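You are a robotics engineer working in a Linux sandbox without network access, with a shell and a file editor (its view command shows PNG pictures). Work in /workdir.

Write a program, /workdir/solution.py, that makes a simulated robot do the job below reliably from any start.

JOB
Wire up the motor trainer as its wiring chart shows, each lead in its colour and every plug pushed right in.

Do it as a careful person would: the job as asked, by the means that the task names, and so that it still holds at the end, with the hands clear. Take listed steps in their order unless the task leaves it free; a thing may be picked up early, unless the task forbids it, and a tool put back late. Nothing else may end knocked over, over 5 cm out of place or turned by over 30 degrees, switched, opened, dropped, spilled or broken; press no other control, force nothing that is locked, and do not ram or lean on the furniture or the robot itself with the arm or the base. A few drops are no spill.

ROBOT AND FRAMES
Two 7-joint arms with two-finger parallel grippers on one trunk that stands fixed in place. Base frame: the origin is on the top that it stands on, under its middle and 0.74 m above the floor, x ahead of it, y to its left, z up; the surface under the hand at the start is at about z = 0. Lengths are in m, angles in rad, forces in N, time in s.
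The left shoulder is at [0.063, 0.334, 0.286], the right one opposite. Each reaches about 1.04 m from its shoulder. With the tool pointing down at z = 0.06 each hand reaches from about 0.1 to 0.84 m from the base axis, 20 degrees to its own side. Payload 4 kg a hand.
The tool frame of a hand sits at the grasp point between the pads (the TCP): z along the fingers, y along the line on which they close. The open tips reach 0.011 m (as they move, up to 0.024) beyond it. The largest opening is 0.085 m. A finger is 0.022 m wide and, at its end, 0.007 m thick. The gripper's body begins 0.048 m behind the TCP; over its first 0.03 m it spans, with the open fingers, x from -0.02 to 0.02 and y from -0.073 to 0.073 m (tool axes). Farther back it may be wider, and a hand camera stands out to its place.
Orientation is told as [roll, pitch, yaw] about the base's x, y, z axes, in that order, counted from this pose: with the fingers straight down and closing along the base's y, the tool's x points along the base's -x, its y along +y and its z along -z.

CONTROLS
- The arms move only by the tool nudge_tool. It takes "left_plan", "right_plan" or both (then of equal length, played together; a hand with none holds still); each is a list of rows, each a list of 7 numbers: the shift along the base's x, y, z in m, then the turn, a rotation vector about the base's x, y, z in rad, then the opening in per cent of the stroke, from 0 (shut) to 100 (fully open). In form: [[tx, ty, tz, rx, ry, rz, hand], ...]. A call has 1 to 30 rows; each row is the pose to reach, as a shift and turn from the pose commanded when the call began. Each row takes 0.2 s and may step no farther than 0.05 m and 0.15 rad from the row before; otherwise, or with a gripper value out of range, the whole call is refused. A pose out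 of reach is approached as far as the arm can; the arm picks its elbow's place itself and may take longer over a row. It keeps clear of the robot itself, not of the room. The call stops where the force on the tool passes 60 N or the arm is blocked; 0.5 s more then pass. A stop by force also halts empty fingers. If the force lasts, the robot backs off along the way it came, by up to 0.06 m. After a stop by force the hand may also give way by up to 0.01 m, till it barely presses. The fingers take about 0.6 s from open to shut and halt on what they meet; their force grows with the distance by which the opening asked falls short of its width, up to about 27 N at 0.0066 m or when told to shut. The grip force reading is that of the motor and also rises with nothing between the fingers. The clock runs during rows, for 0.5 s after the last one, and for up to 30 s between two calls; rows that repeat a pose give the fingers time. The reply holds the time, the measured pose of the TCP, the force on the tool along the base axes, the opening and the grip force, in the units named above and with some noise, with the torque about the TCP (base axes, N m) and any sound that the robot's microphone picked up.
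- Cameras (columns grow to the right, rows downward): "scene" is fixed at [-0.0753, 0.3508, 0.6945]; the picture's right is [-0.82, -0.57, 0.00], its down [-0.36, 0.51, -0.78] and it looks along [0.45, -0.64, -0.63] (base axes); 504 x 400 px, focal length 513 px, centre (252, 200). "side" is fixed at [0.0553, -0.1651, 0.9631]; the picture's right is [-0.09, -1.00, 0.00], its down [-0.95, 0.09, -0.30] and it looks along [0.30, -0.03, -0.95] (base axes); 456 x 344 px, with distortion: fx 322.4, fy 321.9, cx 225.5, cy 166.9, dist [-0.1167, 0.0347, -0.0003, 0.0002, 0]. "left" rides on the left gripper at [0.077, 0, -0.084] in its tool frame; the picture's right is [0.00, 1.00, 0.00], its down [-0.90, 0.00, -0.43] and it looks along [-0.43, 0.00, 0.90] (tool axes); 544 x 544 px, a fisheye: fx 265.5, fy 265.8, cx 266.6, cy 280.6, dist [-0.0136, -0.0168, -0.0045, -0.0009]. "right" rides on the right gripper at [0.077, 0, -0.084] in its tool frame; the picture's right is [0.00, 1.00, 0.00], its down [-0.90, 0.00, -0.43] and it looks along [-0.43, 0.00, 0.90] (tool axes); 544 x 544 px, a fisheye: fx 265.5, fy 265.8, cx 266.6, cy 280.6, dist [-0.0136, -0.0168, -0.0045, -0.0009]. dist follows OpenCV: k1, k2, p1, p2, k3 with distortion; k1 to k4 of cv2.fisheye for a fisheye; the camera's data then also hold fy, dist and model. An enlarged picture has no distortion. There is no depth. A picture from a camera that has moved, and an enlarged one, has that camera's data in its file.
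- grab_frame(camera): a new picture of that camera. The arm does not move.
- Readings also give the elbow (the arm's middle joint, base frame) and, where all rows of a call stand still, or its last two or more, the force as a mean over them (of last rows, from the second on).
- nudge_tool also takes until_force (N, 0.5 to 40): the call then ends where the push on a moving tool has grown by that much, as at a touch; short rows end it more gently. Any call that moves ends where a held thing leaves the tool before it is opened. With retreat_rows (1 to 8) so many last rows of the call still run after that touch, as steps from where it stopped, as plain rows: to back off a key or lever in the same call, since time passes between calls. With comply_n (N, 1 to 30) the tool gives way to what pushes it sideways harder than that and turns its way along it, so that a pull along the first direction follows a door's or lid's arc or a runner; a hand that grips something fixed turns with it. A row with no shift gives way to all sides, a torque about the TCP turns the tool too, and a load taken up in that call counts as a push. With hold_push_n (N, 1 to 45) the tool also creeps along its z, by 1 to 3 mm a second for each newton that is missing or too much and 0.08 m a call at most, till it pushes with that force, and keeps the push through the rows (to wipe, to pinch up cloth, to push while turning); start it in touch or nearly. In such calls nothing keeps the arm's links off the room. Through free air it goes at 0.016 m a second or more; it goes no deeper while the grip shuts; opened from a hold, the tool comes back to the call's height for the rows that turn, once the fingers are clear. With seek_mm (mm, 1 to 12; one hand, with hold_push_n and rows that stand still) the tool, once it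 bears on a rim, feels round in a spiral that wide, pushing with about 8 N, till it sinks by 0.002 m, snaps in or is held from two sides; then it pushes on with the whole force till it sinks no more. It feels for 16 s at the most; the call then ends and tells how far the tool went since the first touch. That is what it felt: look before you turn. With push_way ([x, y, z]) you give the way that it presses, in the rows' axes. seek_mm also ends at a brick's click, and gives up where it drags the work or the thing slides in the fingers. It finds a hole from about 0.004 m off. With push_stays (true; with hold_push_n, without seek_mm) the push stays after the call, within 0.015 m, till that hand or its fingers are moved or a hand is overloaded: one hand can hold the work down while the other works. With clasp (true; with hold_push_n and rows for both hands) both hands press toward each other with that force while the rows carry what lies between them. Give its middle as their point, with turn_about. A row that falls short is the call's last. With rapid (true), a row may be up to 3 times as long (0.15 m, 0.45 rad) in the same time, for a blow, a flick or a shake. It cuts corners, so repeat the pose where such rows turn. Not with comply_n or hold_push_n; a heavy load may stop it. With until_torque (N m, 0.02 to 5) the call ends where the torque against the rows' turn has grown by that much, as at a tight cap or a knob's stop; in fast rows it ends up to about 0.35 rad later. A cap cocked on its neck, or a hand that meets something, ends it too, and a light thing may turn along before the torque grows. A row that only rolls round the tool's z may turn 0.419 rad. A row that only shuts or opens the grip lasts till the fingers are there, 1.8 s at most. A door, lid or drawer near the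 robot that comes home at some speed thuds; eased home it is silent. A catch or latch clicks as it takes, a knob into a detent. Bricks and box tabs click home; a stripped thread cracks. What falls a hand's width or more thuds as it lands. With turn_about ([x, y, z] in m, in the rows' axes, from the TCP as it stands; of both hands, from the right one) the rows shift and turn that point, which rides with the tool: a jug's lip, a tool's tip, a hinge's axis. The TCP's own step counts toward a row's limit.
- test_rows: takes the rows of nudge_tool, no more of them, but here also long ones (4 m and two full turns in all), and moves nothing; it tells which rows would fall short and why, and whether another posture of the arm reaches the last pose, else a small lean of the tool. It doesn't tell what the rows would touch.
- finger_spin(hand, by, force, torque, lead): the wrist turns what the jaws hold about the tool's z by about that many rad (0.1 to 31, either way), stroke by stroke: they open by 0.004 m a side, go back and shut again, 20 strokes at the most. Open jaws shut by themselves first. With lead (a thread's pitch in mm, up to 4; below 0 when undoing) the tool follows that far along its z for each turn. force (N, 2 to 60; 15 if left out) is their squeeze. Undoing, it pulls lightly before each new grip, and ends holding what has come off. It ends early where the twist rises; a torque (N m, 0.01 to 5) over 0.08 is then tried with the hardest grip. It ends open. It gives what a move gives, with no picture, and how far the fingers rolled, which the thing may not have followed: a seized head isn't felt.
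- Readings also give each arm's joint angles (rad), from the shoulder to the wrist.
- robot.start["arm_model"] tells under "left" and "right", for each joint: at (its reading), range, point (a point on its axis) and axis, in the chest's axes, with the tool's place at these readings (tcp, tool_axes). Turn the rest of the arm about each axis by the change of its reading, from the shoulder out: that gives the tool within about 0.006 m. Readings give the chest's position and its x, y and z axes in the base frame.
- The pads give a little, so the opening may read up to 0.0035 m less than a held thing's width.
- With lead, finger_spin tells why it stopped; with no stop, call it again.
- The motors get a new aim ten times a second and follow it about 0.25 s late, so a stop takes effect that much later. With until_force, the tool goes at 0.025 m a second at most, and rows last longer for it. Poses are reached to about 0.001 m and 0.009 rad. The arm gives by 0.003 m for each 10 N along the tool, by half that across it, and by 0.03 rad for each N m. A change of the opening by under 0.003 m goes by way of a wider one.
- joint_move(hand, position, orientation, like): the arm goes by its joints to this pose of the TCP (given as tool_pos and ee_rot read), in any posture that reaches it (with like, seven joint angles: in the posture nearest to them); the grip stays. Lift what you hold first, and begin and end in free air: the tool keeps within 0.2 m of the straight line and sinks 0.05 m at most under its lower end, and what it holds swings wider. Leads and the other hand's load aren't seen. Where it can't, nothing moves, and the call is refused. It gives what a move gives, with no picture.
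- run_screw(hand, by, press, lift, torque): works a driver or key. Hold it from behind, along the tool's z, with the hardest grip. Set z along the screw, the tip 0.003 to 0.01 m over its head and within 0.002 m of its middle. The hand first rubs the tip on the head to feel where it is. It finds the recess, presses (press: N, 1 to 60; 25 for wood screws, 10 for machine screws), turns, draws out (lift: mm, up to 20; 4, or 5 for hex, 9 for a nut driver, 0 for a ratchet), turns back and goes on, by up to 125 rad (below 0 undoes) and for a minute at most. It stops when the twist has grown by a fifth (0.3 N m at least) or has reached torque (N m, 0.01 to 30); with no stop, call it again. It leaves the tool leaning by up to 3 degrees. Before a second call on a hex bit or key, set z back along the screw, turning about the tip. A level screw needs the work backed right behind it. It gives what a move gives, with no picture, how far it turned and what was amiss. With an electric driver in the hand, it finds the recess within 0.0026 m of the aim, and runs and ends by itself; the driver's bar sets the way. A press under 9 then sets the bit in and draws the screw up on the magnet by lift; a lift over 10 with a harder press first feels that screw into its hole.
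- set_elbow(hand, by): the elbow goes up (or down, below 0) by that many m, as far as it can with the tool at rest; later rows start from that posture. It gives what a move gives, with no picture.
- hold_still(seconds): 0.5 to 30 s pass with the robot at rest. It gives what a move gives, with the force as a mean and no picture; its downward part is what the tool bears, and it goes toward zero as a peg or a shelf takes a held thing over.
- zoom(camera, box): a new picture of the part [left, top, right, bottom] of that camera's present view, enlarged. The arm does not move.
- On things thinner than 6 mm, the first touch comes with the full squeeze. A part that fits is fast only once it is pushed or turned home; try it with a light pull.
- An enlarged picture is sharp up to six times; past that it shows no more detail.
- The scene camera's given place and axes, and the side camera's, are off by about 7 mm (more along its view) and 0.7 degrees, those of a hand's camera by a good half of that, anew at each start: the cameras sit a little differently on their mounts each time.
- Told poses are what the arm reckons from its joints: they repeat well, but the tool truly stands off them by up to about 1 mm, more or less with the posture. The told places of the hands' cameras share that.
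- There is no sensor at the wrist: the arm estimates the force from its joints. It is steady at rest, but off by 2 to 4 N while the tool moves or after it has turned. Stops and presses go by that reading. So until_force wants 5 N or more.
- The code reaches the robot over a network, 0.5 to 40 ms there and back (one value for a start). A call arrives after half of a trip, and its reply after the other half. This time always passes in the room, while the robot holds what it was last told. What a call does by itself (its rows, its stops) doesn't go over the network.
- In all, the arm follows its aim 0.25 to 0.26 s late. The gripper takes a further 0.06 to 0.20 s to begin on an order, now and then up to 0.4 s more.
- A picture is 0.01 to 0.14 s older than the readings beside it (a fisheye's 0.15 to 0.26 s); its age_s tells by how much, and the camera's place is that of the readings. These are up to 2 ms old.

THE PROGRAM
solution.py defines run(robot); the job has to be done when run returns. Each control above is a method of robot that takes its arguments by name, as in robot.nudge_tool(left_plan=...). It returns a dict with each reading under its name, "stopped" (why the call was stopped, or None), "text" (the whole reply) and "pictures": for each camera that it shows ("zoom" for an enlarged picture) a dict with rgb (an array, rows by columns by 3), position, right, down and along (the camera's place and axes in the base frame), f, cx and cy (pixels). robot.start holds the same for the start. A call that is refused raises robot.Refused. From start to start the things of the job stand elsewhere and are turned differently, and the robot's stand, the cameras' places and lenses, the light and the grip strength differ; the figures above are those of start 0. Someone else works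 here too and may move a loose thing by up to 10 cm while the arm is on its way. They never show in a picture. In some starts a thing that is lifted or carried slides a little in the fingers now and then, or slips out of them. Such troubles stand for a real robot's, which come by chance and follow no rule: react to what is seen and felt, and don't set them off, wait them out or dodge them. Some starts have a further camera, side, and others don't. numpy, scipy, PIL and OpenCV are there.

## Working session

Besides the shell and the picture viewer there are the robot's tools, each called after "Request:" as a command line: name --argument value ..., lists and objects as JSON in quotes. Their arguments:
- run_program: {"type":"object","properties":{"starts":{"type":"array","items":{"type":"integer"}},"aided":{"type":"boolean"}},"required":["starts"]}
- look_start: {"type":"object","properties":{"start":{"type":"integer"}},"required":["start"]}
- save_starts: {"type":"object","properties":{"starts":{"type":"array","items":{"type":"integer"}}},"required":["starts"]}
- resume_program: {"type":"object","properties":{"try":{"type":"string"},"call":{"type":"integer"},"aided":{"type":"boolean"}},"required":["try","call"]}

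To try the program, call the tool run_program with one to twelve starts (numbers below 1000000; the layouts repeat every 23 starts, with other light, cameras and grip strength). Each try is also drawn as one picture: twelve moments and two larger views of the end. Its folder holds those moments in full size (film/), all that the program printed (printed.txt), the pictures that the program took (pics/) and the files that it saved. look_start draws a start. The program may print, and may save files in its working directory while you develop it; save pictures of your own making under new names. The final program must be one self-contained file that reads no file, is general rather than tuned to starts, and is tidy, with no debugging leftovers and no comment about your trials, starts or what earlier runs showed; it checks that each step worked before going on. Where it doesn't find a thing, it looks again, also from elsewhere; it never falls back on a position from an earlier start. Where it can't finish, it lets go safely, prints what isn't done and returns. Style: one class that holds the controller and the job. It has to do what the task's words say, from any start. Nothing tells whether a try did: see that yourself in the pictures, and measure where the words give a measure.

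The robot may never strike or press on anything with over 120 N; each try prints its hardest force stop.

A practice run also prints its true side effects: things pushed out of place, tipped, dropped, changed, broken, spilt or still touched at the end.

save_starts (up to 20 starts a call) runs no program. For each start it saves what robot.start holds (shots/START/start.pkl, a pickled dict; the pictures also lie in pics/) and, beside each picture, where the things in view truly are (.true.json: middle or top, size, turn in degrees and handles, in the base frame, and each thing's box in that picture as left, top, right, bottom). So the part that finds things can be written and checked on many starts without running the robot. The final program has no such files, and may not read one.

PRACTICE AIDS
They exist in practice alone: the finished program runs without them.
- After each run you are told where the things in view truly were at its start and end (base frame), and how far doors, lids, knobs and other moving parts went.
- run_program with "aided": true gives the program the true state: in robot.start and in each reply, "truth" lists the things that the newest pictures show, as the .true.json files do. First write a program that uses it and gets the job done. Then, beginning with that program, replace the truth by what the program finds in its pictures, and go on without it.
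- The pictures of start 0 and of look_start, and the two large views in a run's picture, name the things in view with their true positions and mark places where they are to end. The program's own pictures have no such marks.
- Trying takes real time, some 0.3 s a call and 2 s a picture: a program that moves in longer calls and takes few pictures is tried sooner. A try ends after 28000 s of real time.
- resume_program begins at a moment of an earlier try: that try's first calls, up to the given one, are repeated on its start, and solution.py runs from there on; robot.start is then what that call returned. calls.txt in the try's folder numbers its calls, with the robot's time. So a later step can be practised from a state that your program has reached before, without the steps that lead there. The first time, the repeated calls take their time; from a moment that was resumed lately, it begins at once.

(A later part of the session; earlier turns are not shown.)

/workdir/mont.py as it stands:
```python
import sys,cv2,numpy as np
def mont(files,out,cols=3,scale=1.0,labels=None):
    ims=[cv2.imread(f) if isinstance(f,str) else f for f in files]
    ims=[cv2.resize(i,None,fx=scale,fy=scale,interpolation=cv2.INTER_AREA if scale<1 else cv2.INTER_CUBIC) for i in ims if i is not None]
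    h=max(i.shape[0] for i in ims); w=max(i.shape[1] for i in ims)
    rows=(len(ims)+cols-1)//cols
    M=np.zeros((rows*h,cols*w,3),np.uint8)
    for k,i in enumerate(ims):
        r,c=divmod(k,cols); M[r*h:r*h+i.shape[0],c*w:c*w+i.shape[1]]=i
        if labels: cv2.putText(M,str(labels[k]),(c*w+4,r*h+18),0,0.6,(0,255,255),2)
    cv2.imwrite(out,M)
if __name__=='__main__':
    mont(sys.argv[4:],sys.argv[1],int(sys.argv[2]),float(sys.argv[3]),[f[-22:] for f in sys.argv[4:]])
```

View /workdir/v/a.png

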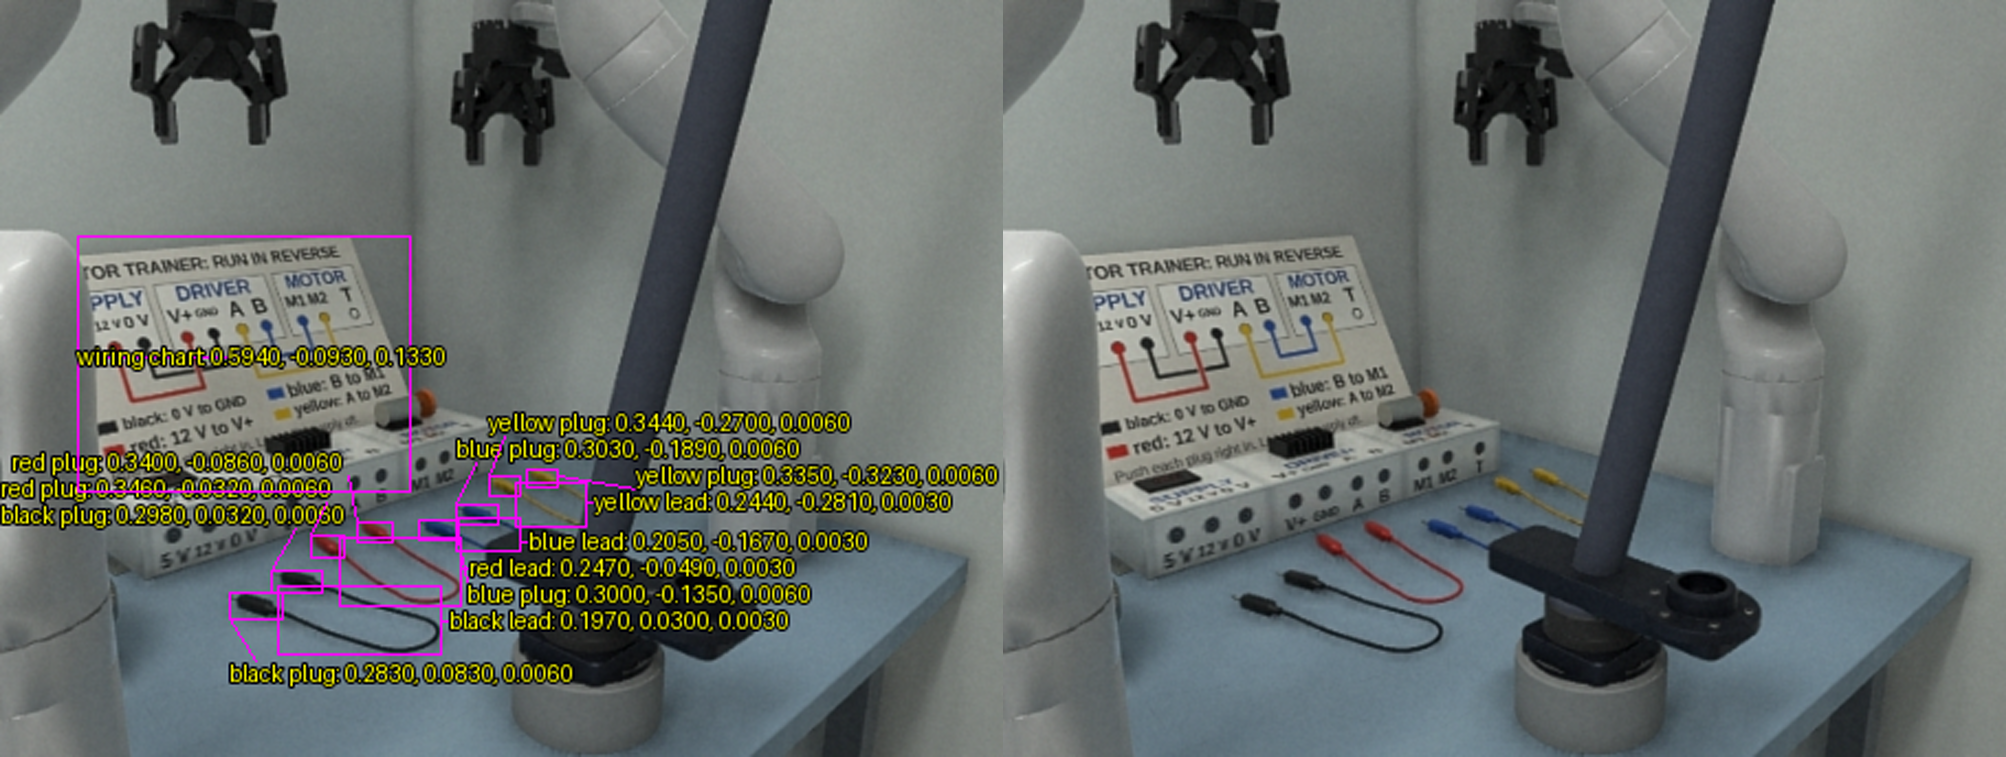

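```bash
cd /workdir; mkdir -p dev; cat > dev/lib.py <<'E'
import numpy as np, cv2, pickle, time
from scipy.spatial.transform import Rotation as Rot
R0=np.diag([-1.,1,-1])
def rpy(r,p,y): return Rot.from_euler('xyz',[r,p,y]).as_matrix()@R0
class Dev:
    def __init__(s,robot):
        s.r=robot; s.last=robot.start; s.grip={'left':100,'right':100}; s.log=[]
    def pose(s,h):
        return np.array(s.last[h+'_tool_pos']), rpy(*s.last[h+'_ee_rot'])
    def move(s,h,p=None,R=None,g=None,step=0.04,rstep=0.12,hold=0,**kw):
        p0,R0_=s.pose(h)
        d=np.zeros(3) if p is None else np.array(p)-p0
        w=np.zeros(3) if R is None else Rot.from_matrix(R@R0_.T).as_rotvec()
        if g is not None: s.grip[h]=g
        n=int(max(1,np.ceil(np.linalg.norm(d)/step),np.ceil(np.linalg.norm(w)/rstep)))
        rows=[[*(d*k/n),*(w*k/n),s.grip[h]] for k in range(1,n+1)]
        rows+=[rows[-1]]*hold
        rows=[[float(x) for x in r] for r in rows]
        t=time.time()
        s.last=s.r.nudge_tool(**{h+'_plan':rows},**kw)
        L=s.last
        print('move',h,n,'t',L['t'],L[h+'_tool_pos'],L[h+'_ee_rot'],'F',L[h+'_wrist_force'],'w',L[h+'_grip_width'],L['stopped'],list(L.get('pictures',{})),'%.1fs'%(time.time()-t))
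        return L
    def grab(s,c,tag=''):
        t=time.time()
        s.last=s.r.grab_frame(camera=c); s.log.append((tag,s.last)); print('grab',c,tag,list(s.last['pictures']),'%.1fs'%(time.time()-t)); return s.last['pictures'][c]
    def zoom(s,c,box,tag=''):
        t=time.time()
        r=s.r.zoom(camera=c,box=[int(b) for b in box]); s.log.append((tag,r)); print('zoom',c,tag,list(r['pictures']),'%.1fs'%(time.time()-t)); return r['pictures']['zoom']
    def save(s): pickle.dump(s.log,open('log.pkl','wb'))
def project(c,P):
    P=np.atleast_2d(P)-c['position']
    x,y,z=P@c['right'],P@c['down'],P@c['along']
    if c.get('model')=='fisheye':
        r=np.hypot(x,y); th=np.arctan2(r,z); k=c['dist']
        d=th*(1+k[0]*th**2+k[1]*th**4+k[2]*th**6+k[3]*th**8)/np.maximum(r,1e-12)
        return np.c_[c['cx']+c['f']*d*x,c['cy']+c['fy']*d*y]
    return np.c_[c['cx']+c['f']*x/z,c['cy']+c.get('fy',c['f'])*y/z]
E
cat dev/lib.py > solution.py; cat >> solution.py <<'E'
def run(robot):
    d=Dev(robot)
    print([m for m in dir(robot) if not m.startswith('_')])
    L=d.move('left',[0.36,0.33,0.40]); print(L['text']); print(L.keys())
    d.move('right',[0.36,-0.15,0.25],g=100)
    d.grab('right','top')
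    d.move('right',[0.38,-0.15,0.10],rpy(0,-0.35,0))
    c=d.grab('right','front')
    for y in (-0.03,-0.15,-0.27):
        u,v=project(c,[0.46,y,0.04])[0]
        z=d.zoom('right',[u-70,v-70,u+70,v+70],'front%g'%y)
    print(d.log[-1][1]['text']); print({k:(v if k!='rgb' else v.shape) for k,v in z.items()})
    d.move('right',[0.38,-0.06,0.10],rpy(0,-0.35,0))
    c=d.grab('right','front2')
    u,v=project(c,[0.46,-0.06,0.04])[0]
    d.zoom('right',[u-45,v-45,u+45,v+45],'front2z')
    d.move('right',[0.42,0.0,0.10],rpy(0,0,0))
    c=d.grab('right','plug')
    u,v=project(c,[0.366,-0.004,0.006])[0]
    d.zoom('right',[u-50,v-50,u+50,v+50],'plugz')
    u,v=project(c,[0.327,-0.063,0.006])[0]
    d.zoom('right',[u-50,v-50,u+50,v+50],'plugz')
    d.grab('scene'); d.grab('side'); d.grab('left')
    d.save()
E
```

```text
(no output)
```

Request:
run_program --starts '[0]' --aided true

```text
start 0: the program crashed; ended at 6 s after 3 calls; force stops 0; side effects: none; picture: runs/004_start0/film.png
truly, at the start (base frame, m): black lead middle [0.266, 0.006, 0.003]; black plug middle [0.357, 0.05, 0.006], turned -80.0 degrees; black plug middle [0.366, -0.004, 0.006], turned -80.0 degrees; red lead middle [0.251, -0.13, 0.004]; red plug middle [0.327, -0.063, 0.006], turned -64.0 degrees; red plug middle [0.35, -0.113, 0.006], turned -65.0 degrees; blue lead middle [0.286, -0.188, 0.004]; blue plug middle [0.386, -0.175, 0.006], turned -97.0 degrees; blue plug middle [0.378, -0.229, 0.006], turned -100.0 degrees; yellow lead middle [0.292, -0.409, 0.003]; yellow plug middle [0.367, -0.341, 0.006], turned -63.0 degrees; yellow plug middle [0.391, -0.389, 0.006], turned -63.0 degrees; blue upper arm middle [0.348, 0.267, 0.131], turned to 43.0 degrees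 (shut 30.0, open 120.0); training arm turntable middle [0.375, 0.234, 0.079], turned to 40.0 degrees (shut -60.0, open 60.0); green forearm middle [0.317, 0.304, 0.163], turned to -96.0 degrees (shut -105.0, open 20.0); wiring chart middle [0.647, -0.145, 0.133], turned -90.0 degrees
truly, at the end (base frame, m): black lead middle [0.266, 0.006, 0.003]; black plug middle [0.357, 0.05, 0.006], turned -80.0 degrees; black plug middle [0.366, -0.004, 0.006], turned -80.0 degrees; red lead middle [0.251, -0.13, 0.004]; red plug middle [0.327, -0.063, 0.006], turned -64.0 degrees; red plug middle [0.35, -0.113, 0.006], turned -65.0 degrees; blue lead middle [0.286, -0.188, 0.004]; blue plug middle [0.386, -0.175, 0.006], turned -97.0 degrees; blue plug middle [0.378, -0.229, 0.006], turned -100.0 degrees; yellow lead middle [0.292, -0.409, 0.003]; yellow plug middle [0.367, -0.341, 0.006], turned -63.0 degrees; yellow plug middle [0.391, -0.389, 0.006], turned -63.0 degrees; green forearm middle [0.317, 0.304, 0.163], turned to -96.0 degrees (shut -105.0, open 20.0); blue upper arm middle [0.348, 0.267, 0.131], turned to 43.0 degrees (shut 30.0, open 120.0); orange claw middle [0.276, 0.353, 0.089], turned to 45.0 degrees (shut -80.0, open 80.0); training arm turntable middle [0.375, 0.234, 0.079], turned to 40.0 degrees (shut -60.0, open 60.0)
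truly, parts that move: blue upper arm turns from 30 (shut) to 120 (open) degrees: 43 at the start, 43 to 43 on the way, 43 at the end; training arm turntable turns from -60 (shut) to 60 (open) degrees: 40 at the start, 40 to 40 on the way, 40 at the end; green forearm turns from -105 (shut) to 20 (open) degrees: -96 at the start, -96 to -96 on the way, -96 at the end; orange claw turns from -80 (shut) to 80 (open) degrees: 45 at the start, 45 to 45 on the way, 45 at the end
['Refused', 'start']
move left 8 t 3.2 [0.3595, 0.3297, 0.3998] [-0.002, 0.0, 0.002] F [1.0, 0.1, -0.6] w 0.0851 None [] 2.3s
t: 3.2
left_tool_pos: [0.3595, 0.3297, 0.3998]
left_ee_rot: [-0.002, 0.0, 0.002]
left_wrist_force: [1.0, 0.1, -0.6]
left_torque: [0.08, 0.16, -0.04]
left_grip_width: 0.0851
left_gripper_force: 0.0
left_joint angles: [0.953, -0.091, 0.874, 1.618, 0.068, 1.583, 3.061]
left_elbow: [0.0469, 0.362, 0.705]
right_tool_pos: [0.3682, -0.3997, 0.3437]
right_ee_rot: [0.0, 0.0, 0.0]
right_wrist_force: [0.4, -0.1, -0.4]
right_torque: [-0.07, -0.03, 0.04]
right_grip_width: 0.0851
right_gripper_force: 0.0
right_joint angles: [-0.037, 0.009, 0.194, 1.731, -0.002, 1.4, -2.911]
right_elbow: [0.0651, -0.3359, 0.7069]
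left joints allow a turn about the tool's z of: [0.0, -6.109]
chest position: [0.0, -0.0001, 0.2858]
chest axes: [[1.0, 0.0, 0.0], [0.0, 1.0, 0.0], [0.0, 0.0, 1.0]]
dict_keys(['stopped', 'text', 't', 'left_tool_pos', 'left_ee_rot', 'left_wrist_force', 'left_torque', 'left_grip_width', 'left_gripper_force', 'left_joint angles', 'left_elbow', 'right_tool_pos', 'right_ee_rot', 'right_wrist_force', 'right_torque', 'right_grip_width', 'right_gripper_force', 'right_joint angles', 'right_elbow', "left joints allow a turn about the tool's z of", 'chest position', 'chest axes', 'truth', 'pictures'])
move right 7 t 6.0 [0.3648, -0.3371, 0.3205] [0.045, -0.003, 0.007] F [0.5, 0.6, -0.1] w 0.0851 None [] 1.8s
grab right top ['right'] 1.0s
Traceback (most recent call last):
  File "solution.py", line 45, in run
    d.move('right',[0.38,-0.15,0.10],rpy(0,-0.35,0))
    ~~~~~~^^^^^^^^^^^^^^^^^^^^^^^^^^^^^^^^^^^^^^^^^^
  File "solution.py", line 11, in move
    p0,R0_=s.pose(h)
           ~~~~~~^^^
  File "solution.py", line 9, in pose
    return np.array(s.last[h+'_tool_pos']), rpy(*s.last[h+'_ee_rot'])
                    ~~~~~~^^^^^^^^^^^^^^^
KeyError: 'right_tool_pos'
```

```bash
cd /workdir; cat runs/004_start0/calls.txt; sed -i 's/s.last=s.r.grab_frame(camera=c); s.log.append((tag,s.last)); print(.grab.,c,tag,list(s.last\[.pictures.\]),/r=s.r.grab_frame(camera=c); s.log.append((tag,r,s.last)); print("grab",c,tag,list(r),/; s/return s.last\[.pictures.\]\[c\]/return r["pictures"][c]/; s/s.log.append((tag,r)); print(.zoom/s.log.append((tag,r,s.last)); print('"'"'zoom/' dev/lib.py; grep -n "def grab" -A6 dev/lib.py
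cat dev/lib.py > solution.py; cat >> solution.py <<'E'
def run(robot):
    d=Dev(robot)
    r=robot.test_rows(right_plan=[[0,0.25,-0.1,0,0,0,100]]); print(r)
    r=robot.test_rows(right_plan=[[0,0.0,-0.2,0,0,0,100],[0,0.05,-0.3,0,0,0,100]]); print(r)
    d.move('left',[0.36,-0.12,0.25],g=100)
    d.grab('left','top')
    d.move('left',[0.38,-0.12,0.10],rpy(0,-0.35,0))
    c=d.grab('left','front')
    for y in (-0.03,-0.15,-0.27):
        u,v=project(c,[0.46,y,0.04])[0]
        z=d.zoom('left',[u-70,v-70,u+70,v+70],'front%g'%y)
    print(d.log[-1][1]['text']); print({k:(v if k!='rgb' else v.shape) for k,v in z.items()})
    d.move('left',[0.38,-0.06,0.10],rpy(0,-0.35,0))
    c=d.grab('left','front2')
    u,v=project(c,[0.46,-0.06,0.04])[0]
    d.zoom('left',[u-45,v-45,u+45,v+45],'front2z')
    d.move('left',[0.42,0.0,0.10],rpy(0,0,0))
    c=d.grab('left','plug')
    u,v=project(c,[0.366,-0.004,0.006])[0]
    d.zoom('left',[u-50,v-50,u+50,v+50],'plugz')
    u,v=project(c,[0.327,-0.063,0.006])[0]
    d.zoom('left',[u-50,v-50,u+50,v+50],'plugz')
    d.grab('scene'); d.grab('side'); d.grab('right')
    d.move('left',[0.36,0.33,0.40])
    L=d.move('right',[0.36,-0.15,0.25],g=100); print(L['text'])
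    d.save()
E
```

```text
1 3.2 s nudge_tool
2 6.0 s nudge_tool
3 6.0 s grab_frame
24:    def grab(s,c,tag=''):
25-        t=time.time()
26-        r=s.r.grab_frame(camera=c); s.log.append((tag,r,s.last)); print("grab",c,tag,list(r),'%.1fs'%(time.time()-t)); return r["pictures"][c]
27-    def zoom(s,c,box,tag=''):
28-        t=time.time()
29-        r=s.r.zoom(camera=c,box=[int(b) for b in box]); s.log.append((tag,r,s.last)); print('zoom',c,tag,list(r['pictures']),'%.1fs'%(time.time()-t)); return r['pictures']['zoom']
30-    def save(s): pickle.dump(s.log,open('log.pkl','wb'))
```

Request:
run_program --starts '[0]' --aided true

```text
start 0: the program ran to its end; ended at 14 s after 21 calls; force stops 0; side effects: none; picture: runs/005_start0/film.png
truly, at the start (base frame, m): black lead middle [0.266, 0.006, 0.003]; black plug middle [0.357, 0.05, 0.006], turned -80.0 degrees; black plug middle [0.366, -0.004, 0.006], turned -80.0 degrees; red lead middle [0.251, -0.13, 0.004]; red plug middle [0.327, -0.063, 0.006], turned -64.0 degrees; red plug middle [0.35, -0.113, 0.006], turned -65.0 degrees; blue lead middle [0.286, -0.188, 0.004]; blue plug middle [0.386, -0.175, 0.006], turned -97.0 degrees; blue plug middle [0.378, -0.229, 0.006], turned -100.0 degrees; yellow lead middle [0.292, -0.409, 0.003]; yellow plug middle [0.367, -0.341, 0.006], turned -63.0 degrees; yellow plug middle [0.391, -0.389, 0.006], turned -63.0 degrees; blue upper arm middle [0.348, 0.267, 0.131], turned to 43.0 degrees (shut 30.0, open 120.0); training arm turntable middle [0.375, 0.234, 0.079], turned to 40.0 degrees (shut -60.0, open 60.0); green forearm middle [0.317, 0.304, 0.163], turned to -96.0 degrees (shut -105.0, open 20.0); wiring chart middle [0.647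, -0.145, 0.133], turned -90.0 degrees
truly, at the end (base frame, m): black lead middle [0.266, 0.006, 0.003]; black plug middle [0.357, 0.05, 0.006], turned -80.0 degrees; black plug middle [0.366, -0.004, 0.006], turned -80.0 degrees; red lead middle [0.251, -0.13, 0.004]; red plug middle [0.327, -0.063, 0.006], turned -64.0 degrees; red plug middle [0.35, -0.113, 0.006], turned -65.0 degrees; blue lead middle [0.286, -0.188, 0.004]; blue plug middle [0.386, -0.175, 0.006], turned -97.0 degrees; blue plug middle [0.378, -0.229, 0.006], turned -100.0 degrees; yellow lead middle [0.292, -0.409, 0.003]; yellow plug middle [0.367, -0.341, 0.006], turned -63.0 degrees; yellow plug middle [0.391, -0.389, 0.006], turned -63.0 degrees; green forearm middle [0.317, 0.304, 0.163], turned to -96.0 degrees (shut -105.0, open 20.0); blue upper arm middle [0.348, 0.267, 0.131], turned to 43.0 degrees (shut 30.0, open 120.0); orange claw middle [0.276, 0.353, 0.089], turned to 45.0 degrees (shut -80.0, open 80.0); training arm turntable middle [0.375, 0.234, 0.079], turned to 40.0 degrees (shut -60.0, open 60.0)
truly, parts that move: blue upper arm turns from 30 (shut) to 120 (open) degrees: 43 at the start, 43 to 43 on the way, 43 at the end; training arm turntable turns from -60 (shut) to 60 (open) degrees: 40 at the start, 40 to 40 on the way, 40 at the end; green forearm turns from -105 (shut) to 20 (open) degrees: -96 at the start, -96 to -96 on the way, -96 at the end; orange claw turns from -80 (shut) to 80 (open) degrees: 45 at the start, 45 to 45 on the way, 45 at the end
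] F [-0.6, -0.1, -0.9] w 0.0851 None [] 1.6s
grab left top ['stopped', 'text', 'taken', 'truth', 'pictures'] 1.4s
move left 4 t 4.7 [0.3802, -0.1202, 0.0991] [0.005, -0.349, 0.0] F [0.0, 1.1, -1.0] w 0.0851 None [] 1.4s
grab left front ['stopped', 'text', 'taken', 'truth', 'pictures'] 1.0s
zoom left front-0.03 ['zoom'] 0.9s
zoom left front-0.15 ['zoom'] 1.1s
zoom left front-0.27 ['zoom'] 0.8s
1.83 times; it has an f, cx and cy of its own
{'position': array([ 0.2785, -0.1207,  0.1526]), 'right': array([-0.0021,  1.    ,  0.0053]), 'down': array([ 0.7013, -0.0024,  0.7129]), 'along': array([ 0.7129,  0.0052, -0.7013]), 'f': 486.5, 'cx': 723.6, 'cy': 108.6, 'age_s': 0.231, 'rgb': (544, 544, 3)}
move left 2 t 5.8 [0.3801, -0.0598, 0.1007] [-0.004, -0.354, 0.004] F [0.4, -0.9, -0.4] w 0.0851 None [] 0.6s
grab left front2 ['stopped', 'text', 'taken', 'truth', 'pictures'] 1.1s
zoom left front2z ['zoom'] 0.8s
move left 3 t 7.1 [0.4201, -0.0002, 0.0994] [-0.002, 0.0, -0.002] F [0.7, 0.0, -0.9] w 0.0851 None [] 1.0s
grab left plug ['stopped', 'text', 'taken', 'truth', 'pictures'] 1.0s
zoom left plugz ['zoom'] 1.0s
zoom left plugz ['zoom'] 1.0s
grab scene  ['stopped', 'text', 'taken', 'truth', 'pictures'] 0.5s
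grab side  ['stopped', 'text', 'taken', 'truth', 'pictures'] 0.7s
grab right  ['stopped', 'text', 'taken', 'truth', 'pictures'] 1.1s
move left 12 t 11.4 [0.3598, 0.3299, 0.4003] [-0.002, 0.0, -0.002] F [0.1, 0.3, -0.4] w 0.0851 None [] 3.0s
move right 7 t 14.2 [0.3651, -0.3371, 0.3201] [0.042, -0.005, 0.009] F [0.3, -0.5, -0.8] w 0.0851 None [] 2.1s
t: 14.2
left_tool_pos: [0.3598, 0.3299, 0.4001]
left_ee_rot: [-0.002, 0.0, -0.002]
left_wrist_force: [0.5, 0.3, -1.1]
left_torque: [0.05, 0.19, -0.1]
left_grip_width: 0.0851
left_gripper_force: 0.0
left_joint angles: [1.011, -0.098, 0.923, 1.618, 0.077, 1.583, 3.054]
left_elbow: [0.0468, 0.3648, 0.705]
right_tool_pos: [0.3651, -0.3371, 0.3201]
right_ee_rot: [0.042, -0.005, 0.009]
right_wrist_force: [0.3, -0.5, -0.8]
right_torque: [0.09, -0.12, 0.07]
right_grip_width: 0.0851
right_gripper_force: 0.1
right_joint angles: [0.042, -0.005, 0.112, 1.824, -0.044, 1.321, -3.053]
right_elbow: [0.0589, -0.3351, 0.707]
right hand out of reach, approached as far as the arm can: row 2 (row 2: joint 7 at its end (1 is at the shoulder); short by 0.009 m and 0.052 rad)
right joints allow a turn about the tool's z of: [0.0, -6.109]
chest position: [0.0, -0.0001, 0.2858]
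chest axes: [[1.0, 0.0, 0.0], [0.0, 1.0, 0.0], [0.0, 0.0, 1.0]]
```

```bash
cd /workdir; head -c 1500 runs/005_start0/printed.txt; ls runs/005_start0 runs/005_start0/pics; python3 mont.py v/a.png 3 1.1 $(ls runs/005_start0/pics/*.png | grep -v 000_ | head -12)
```

```text
{'stopped': None, 'text': 'right hand would fall short: row 1 (row 1: joint 7 at its end (1 is at the shoulder); short by 0.214 m and 0.0 rad; another posture of the arm reaches the last pose)', 'right hand would fall short': 'row 1 (row 1: joint 7 at its end (1 is at the shoulder); short by 0.214 m and 0.0 rad; another posture of the arm reaches the last pose)', 'truth': [{'name': 'black lead', 'centre': [0.266, 0.006, 0.003], 'corners': [[0.214, 0.017, 0.002], [0.221, -0.024, 0.002], [0.34, -0.008, 0.006], [0.33, 0.045, 0.006]], 'top_z': 0.006}, {'name': 'black plug', 'centre': [0.357, 0.05, 0.006], 'size': [0.012, 0.012, 0.054], 'yaw': -80.0, 'tilt': 90, 'foot_top_z': [0.0, 0.012]}, {'name': 'black plug', 'centre': [0.366, -0.004, 0.006], 'size': [0.012, 0.012, 0.054], 'yaw': -80.0, 'tilt': 90, 'foot_top_z': [0.0, 0.012]}, {'name': 'red lead', 'centre': [0.251, -0.13, 0.004], 'corners': [[0.197, -0.136, 0.005], [0.216, -0.17, 0.008], [0.325, -0.124, 0.006], [0.303, -0.074, 0.006]], 'top_z': 0.008}, {'name': 'red plug', 'centre': [0.327, -0.063, 0.006], 'size': [0.012, 0.012, 0.054], 'yaw': -64.0, 'tilt': 90, 'foot_top_z': [0.0, 0.012]}, {'name': 'red plug', 'centre': [0.35, -0.113, 0.006], 'size': [0.012, 0.012, 0.054], 'yaw': -65.0, 'tilt': 90, 'foot_top_z': [0.0, 0.012]}, {'name': 'blue lead', 'centre': [0.286, -0.188, 0.004], 'corners': [[0.232, -0.198, 0.002], [0.351, -0.224, 0.006], [0.359, -0.172, 0.006], [0.237, -0.163, 0.004]], 'top_z': 0.006}, {'name': 'blue plug'runs/005_start0:
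calls.txt
film
film.png
log.pkl
pics
printed.txt
solution.py

runs/005_start0/pics:
000_left.json
000_left.png
000_right.json
000_right.png
000_scene.json
000_scene.png
000_side.json
000_side.png
004_left.json
004_left.png
006_left.json
006_left.png
007_zoom.json
007_zoom.png
008_zoom.json
008_zoom.png
009_zoom.json
009_zoom.png
012_left.json
012_left.png
013_zoom.json
013_zoom.png
015_left.json
015_left.png
016_zoom.json
016_zoom.png
017_zoom.json
017_zoom.png
018_scene.json
018_scene.png
019_side.json
019_side.png
020_right.json
020_right.png
```

View /workdir/v/a.png

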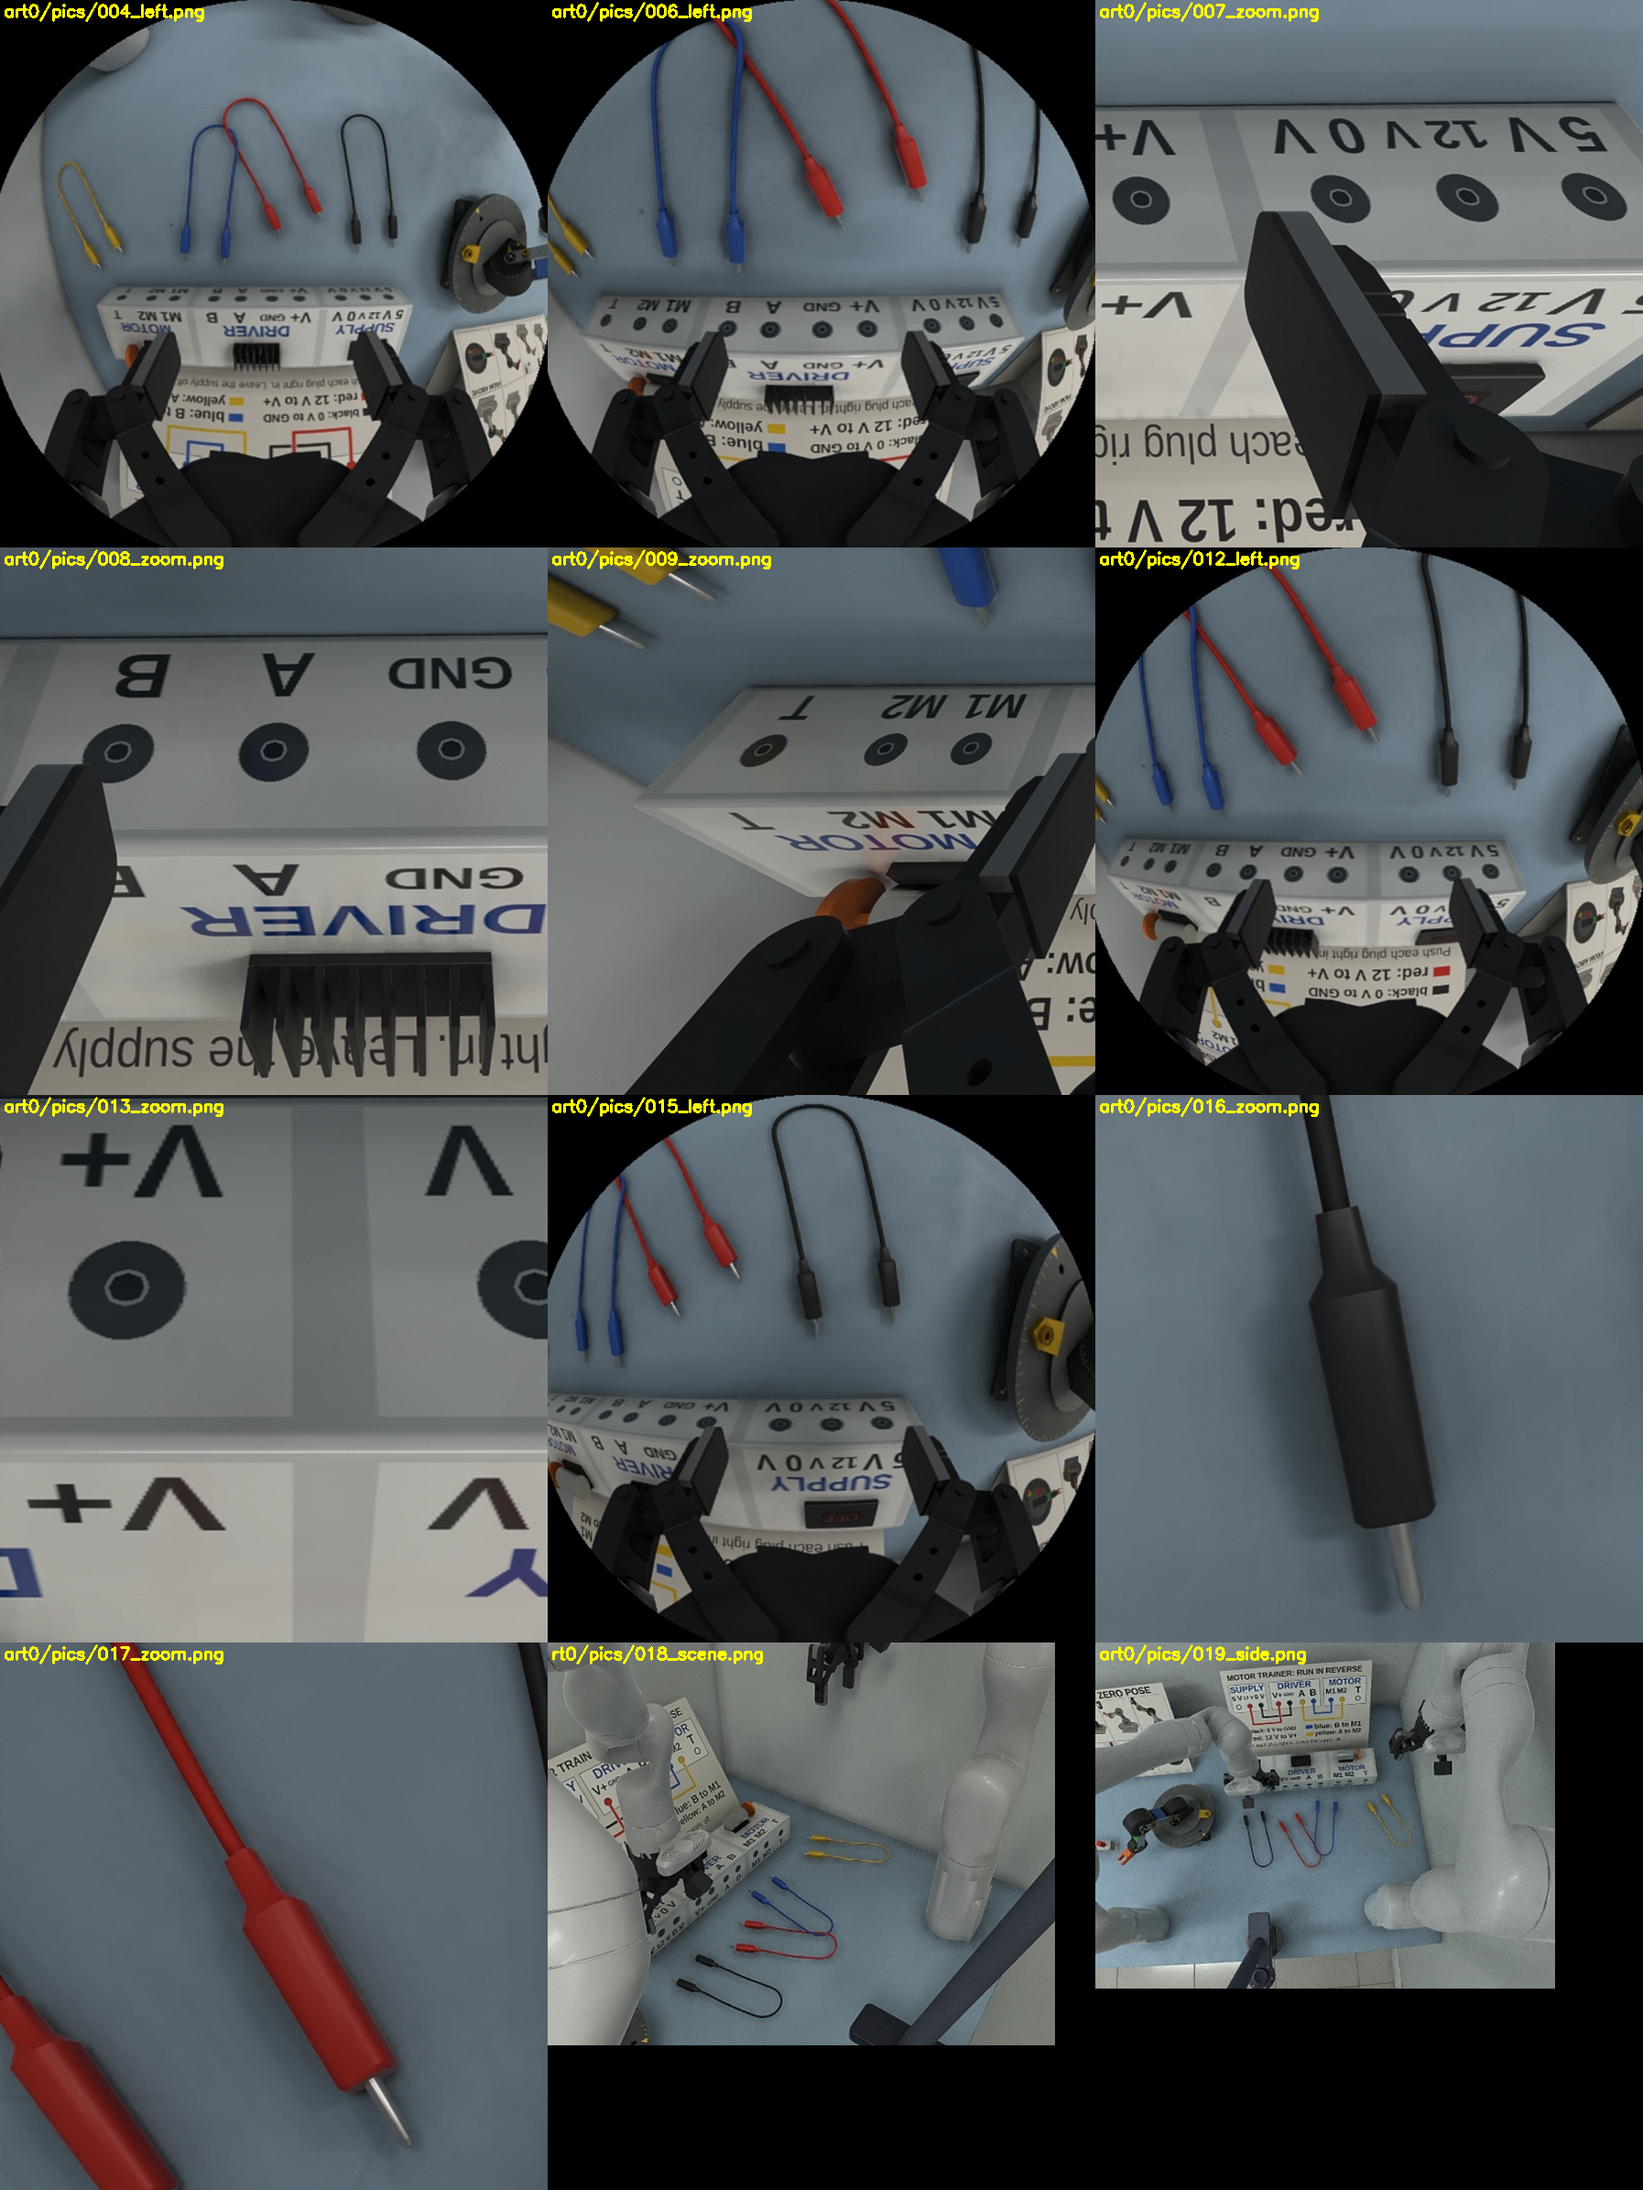

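```bash
cd /workdir; cat > dev/util.py <<'E'
import sys; sys.path.insert(0,'/workdir/dev'); sys.path.insert(0,'/workdir')
from lib import *
import json,glob
from mont import mont
def load(f):
    c=json.load(open(f[:-4]+'.json'))
    c={k:(np.array(v) if isinstance(v,list) else v) for k,v in c.items()}
    c['rgb']=cv2.imread(f)[:,:,::-1].copy(); return c
def ortho(c,O,U,V,nu,nv):
    u,v=np.meshgrid(np.arange(nu),np.arange(nv))
    P=np.array(O)+u.reshape(-1,1)*np.array(U)+v.reshape(-1,1)*np.array(V)
    p=project(c,P).astype(np.float32).reshape(nv,nu,2)
    return cv2.remap(c['rgb'],p[...,0],p[...,1],cv2.INTER_CUBIC)
def unproject(c,uv):
    uv=np.atleast_2d(uv).astype(float)
    x=(uv[:,0]-c['cx'])/c['f']; y=(uv[:,1]-c['cy'])/c.get('fy',c['f'])
    if c.get('model')=='fisheye':
        r=np.hypot(x,y); th=r.copy(); k=c['dist']
        for _ in range(10): th=r/(1+k[0]*th**2+k[1]*th**4+k[2]*th**6+k[3]*th**8)
        s=np.sin(th)/np.maximum(r,1e-12); d=np.c_[x*s,y*s,np.cos(th)]
    else:
        d=np.c_[x,y,np.ones(len(x))]; d/=np.linalg.norm(d,axis=1)[:,None]
    return d@np.array([c['right'],c['down'],c['along']])
def sv(f,im): cv2.imwrite(f,np.ascontiguousarray(im[...,::-1]) if im.ndim==3 else im)
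E
python3 -c "
from dev.util import *
ims=[]
for f,ce,yaw in [('016',(0.366,-0.004),10),('017',(0.327,-0.063),26)]:
    c=load(f'runs/005_start0/pics/{f}_zoom.png'); a=np.radians(yaw); U=np.array([np.cos(a),np.sin(a),0]); V=np.array([np.sin(a),-np.cos(a),0])
    im=ortho(c,np.array([*ce,0.006])-U*0.04-V*0.015,U*5e-5,V*5e-5,1600,600)
    im=np.clip(im*1.6,0,255).astype(np.uint8)
    for k in range(0,1600,20): cv2.line(im,(k,0),(k,30 if k%200==0 else 15 if k%100==0 else 6),(255,255,0),1)
    for k in range(0,600,20): cv2.line(im,(0,k),(30 if k%100==0 else 6,k),(255,255,0),1)
    ims.append(im)
sv('v/a.png',np.vstack(ims))
"; grep -n "stopped" runs/005_start0/printed.txt | cut -c1-400 | sed -n 2p
```

```text
2:{'stopped': None, 'text': 'every row is in reach', 'every row is in reach': '', 'truth': [{'name': 'black lead', 'centre': [0.266, 0.006, 0.003], 'corners': [[0.214, 0.017, 0.002], [0.221, -0.024, 0.002], [0.34, -0.008, 0.006], [0.33, 0.045, 0.006]], 'top_z': 0.006}, {'name': 'black plug', 'centre': [0.357, 0.05, 0.006], 'size': [0.012, 0.012, 0.054], 'yaw': -80.0, 'tilt': 90, 'foot_top_z': [0.0
```

View /workdir/v/a.png

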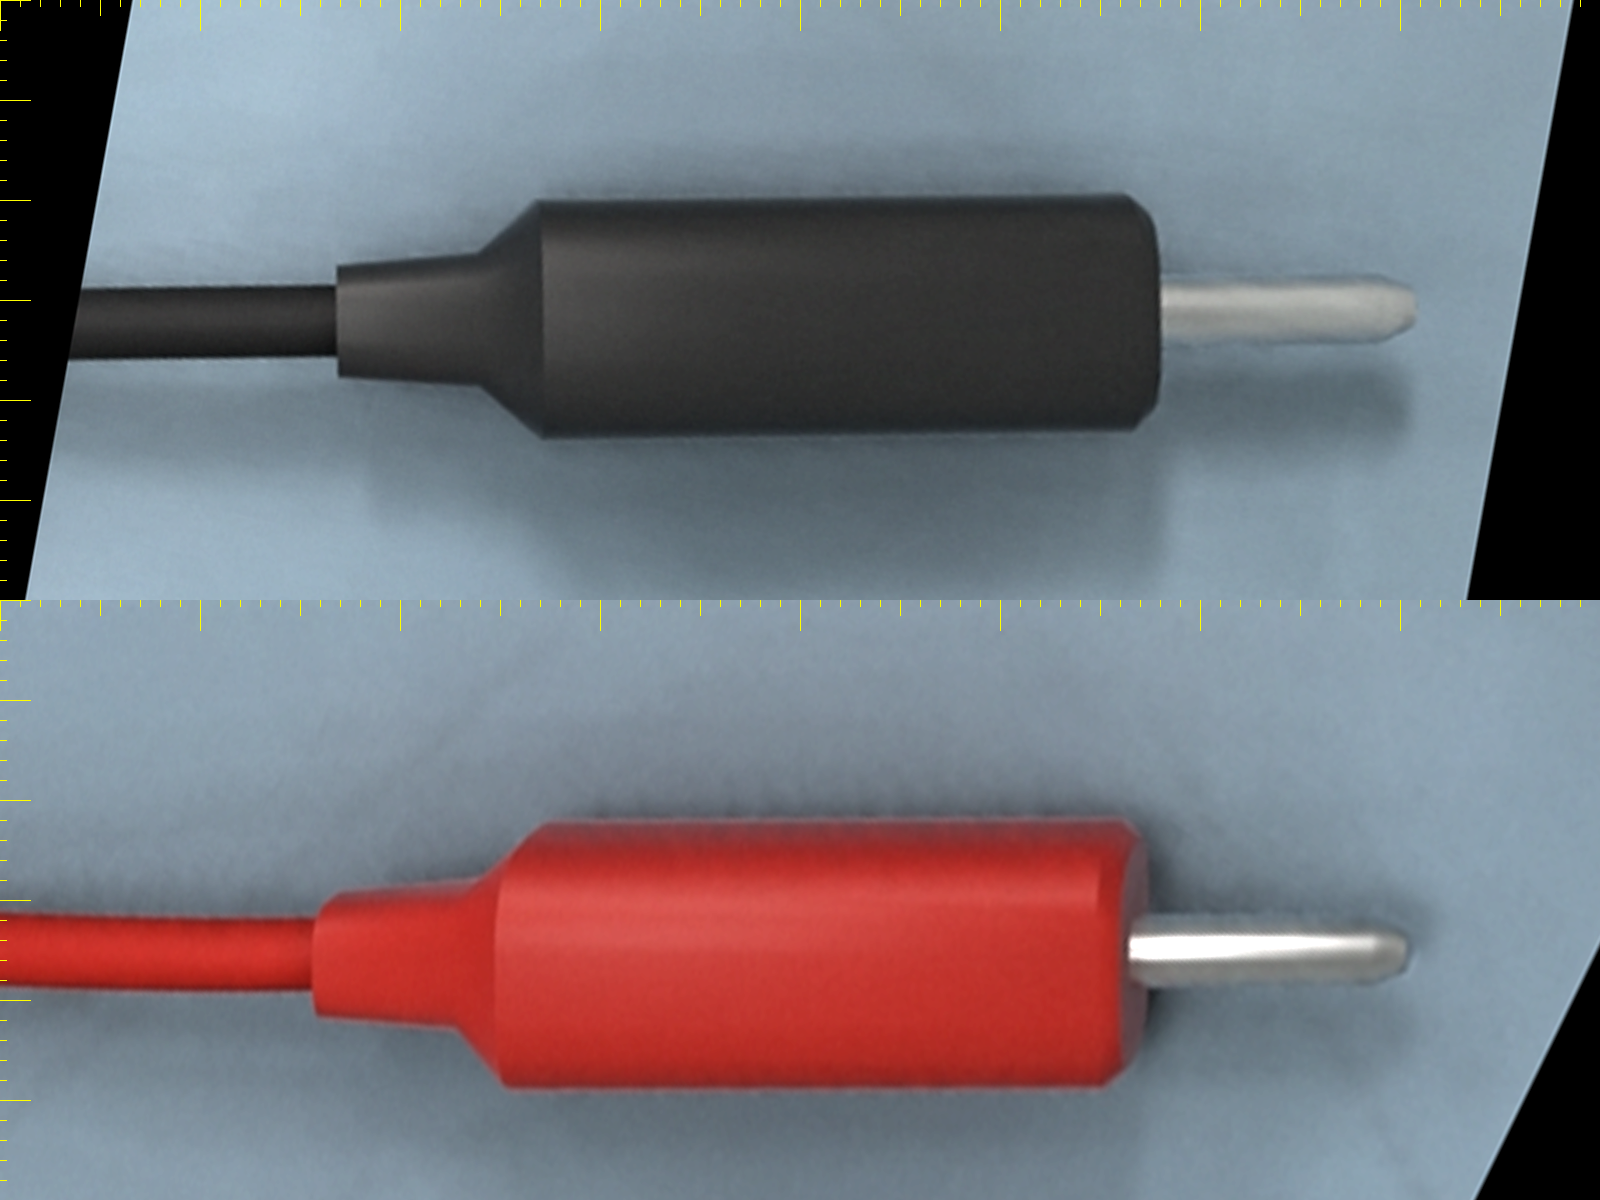

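```bash
cd /workdir; cat dev/lib.py > solution.py; cat >> solution.py <<'E'
def run(robot):
    d=Dev(robot)
    ch=[t for t in robot.start['truth'] if t['name']=='wiring chart'][0]['centre']
    X=ch[0]-0.187; Y=ch[1]
    d.move('left',[X-0.12,Y+0.05,0.25],g=100)
    for (dx,dy,z,r,p,yw) in [(-0.12,0.0,0.2,0,-0.3,0),(-0.06,0.0,0.12,0,-0.4,0),(-0.05,0.13,0.11,0,-0.3,0),(-0.03,-0.1,0.11,0,-0.3,0),(-0.03,0.1,0.11,0,-0.1,-0.3),(-0.03,-0.03,0.11,0,-0.1,0.7),(0.0,0.03,0.13,0,0.1,0),(-0.05,0.0,0.13,0.4,-0.2,0),(-0.05,0.05,0.13,-0.4,-0.2,0)]:
        d.move('left',[X+dx,Y+dy,z],rpy(r,p,yw),hold=1)
        c=d.grab('left','full')
        for y0,y1 in ((0.17,0.07),(0.07,-0.07),(-0.07,-0.17)):
            p=project(c,[[X,Y+y0,0.06],[X,Y+y1,0.02],[X,Y+y0,0.02],[X,Y+y1,0.06]])
            lo,hi=p.min(0),p.max(0)
            if lo.min()<20 or hi.max()>524: continue
            m=(lo+hi)/2; h=max((hi-lo).max()/2,30)
            try: d.zoom('left',[*np.clip(m-h,0,543),*np.clip(m+h,0,543)],'z')
            except robot.Refused as e: print(e)
    d.save()
E
```

```text
(no output)
```

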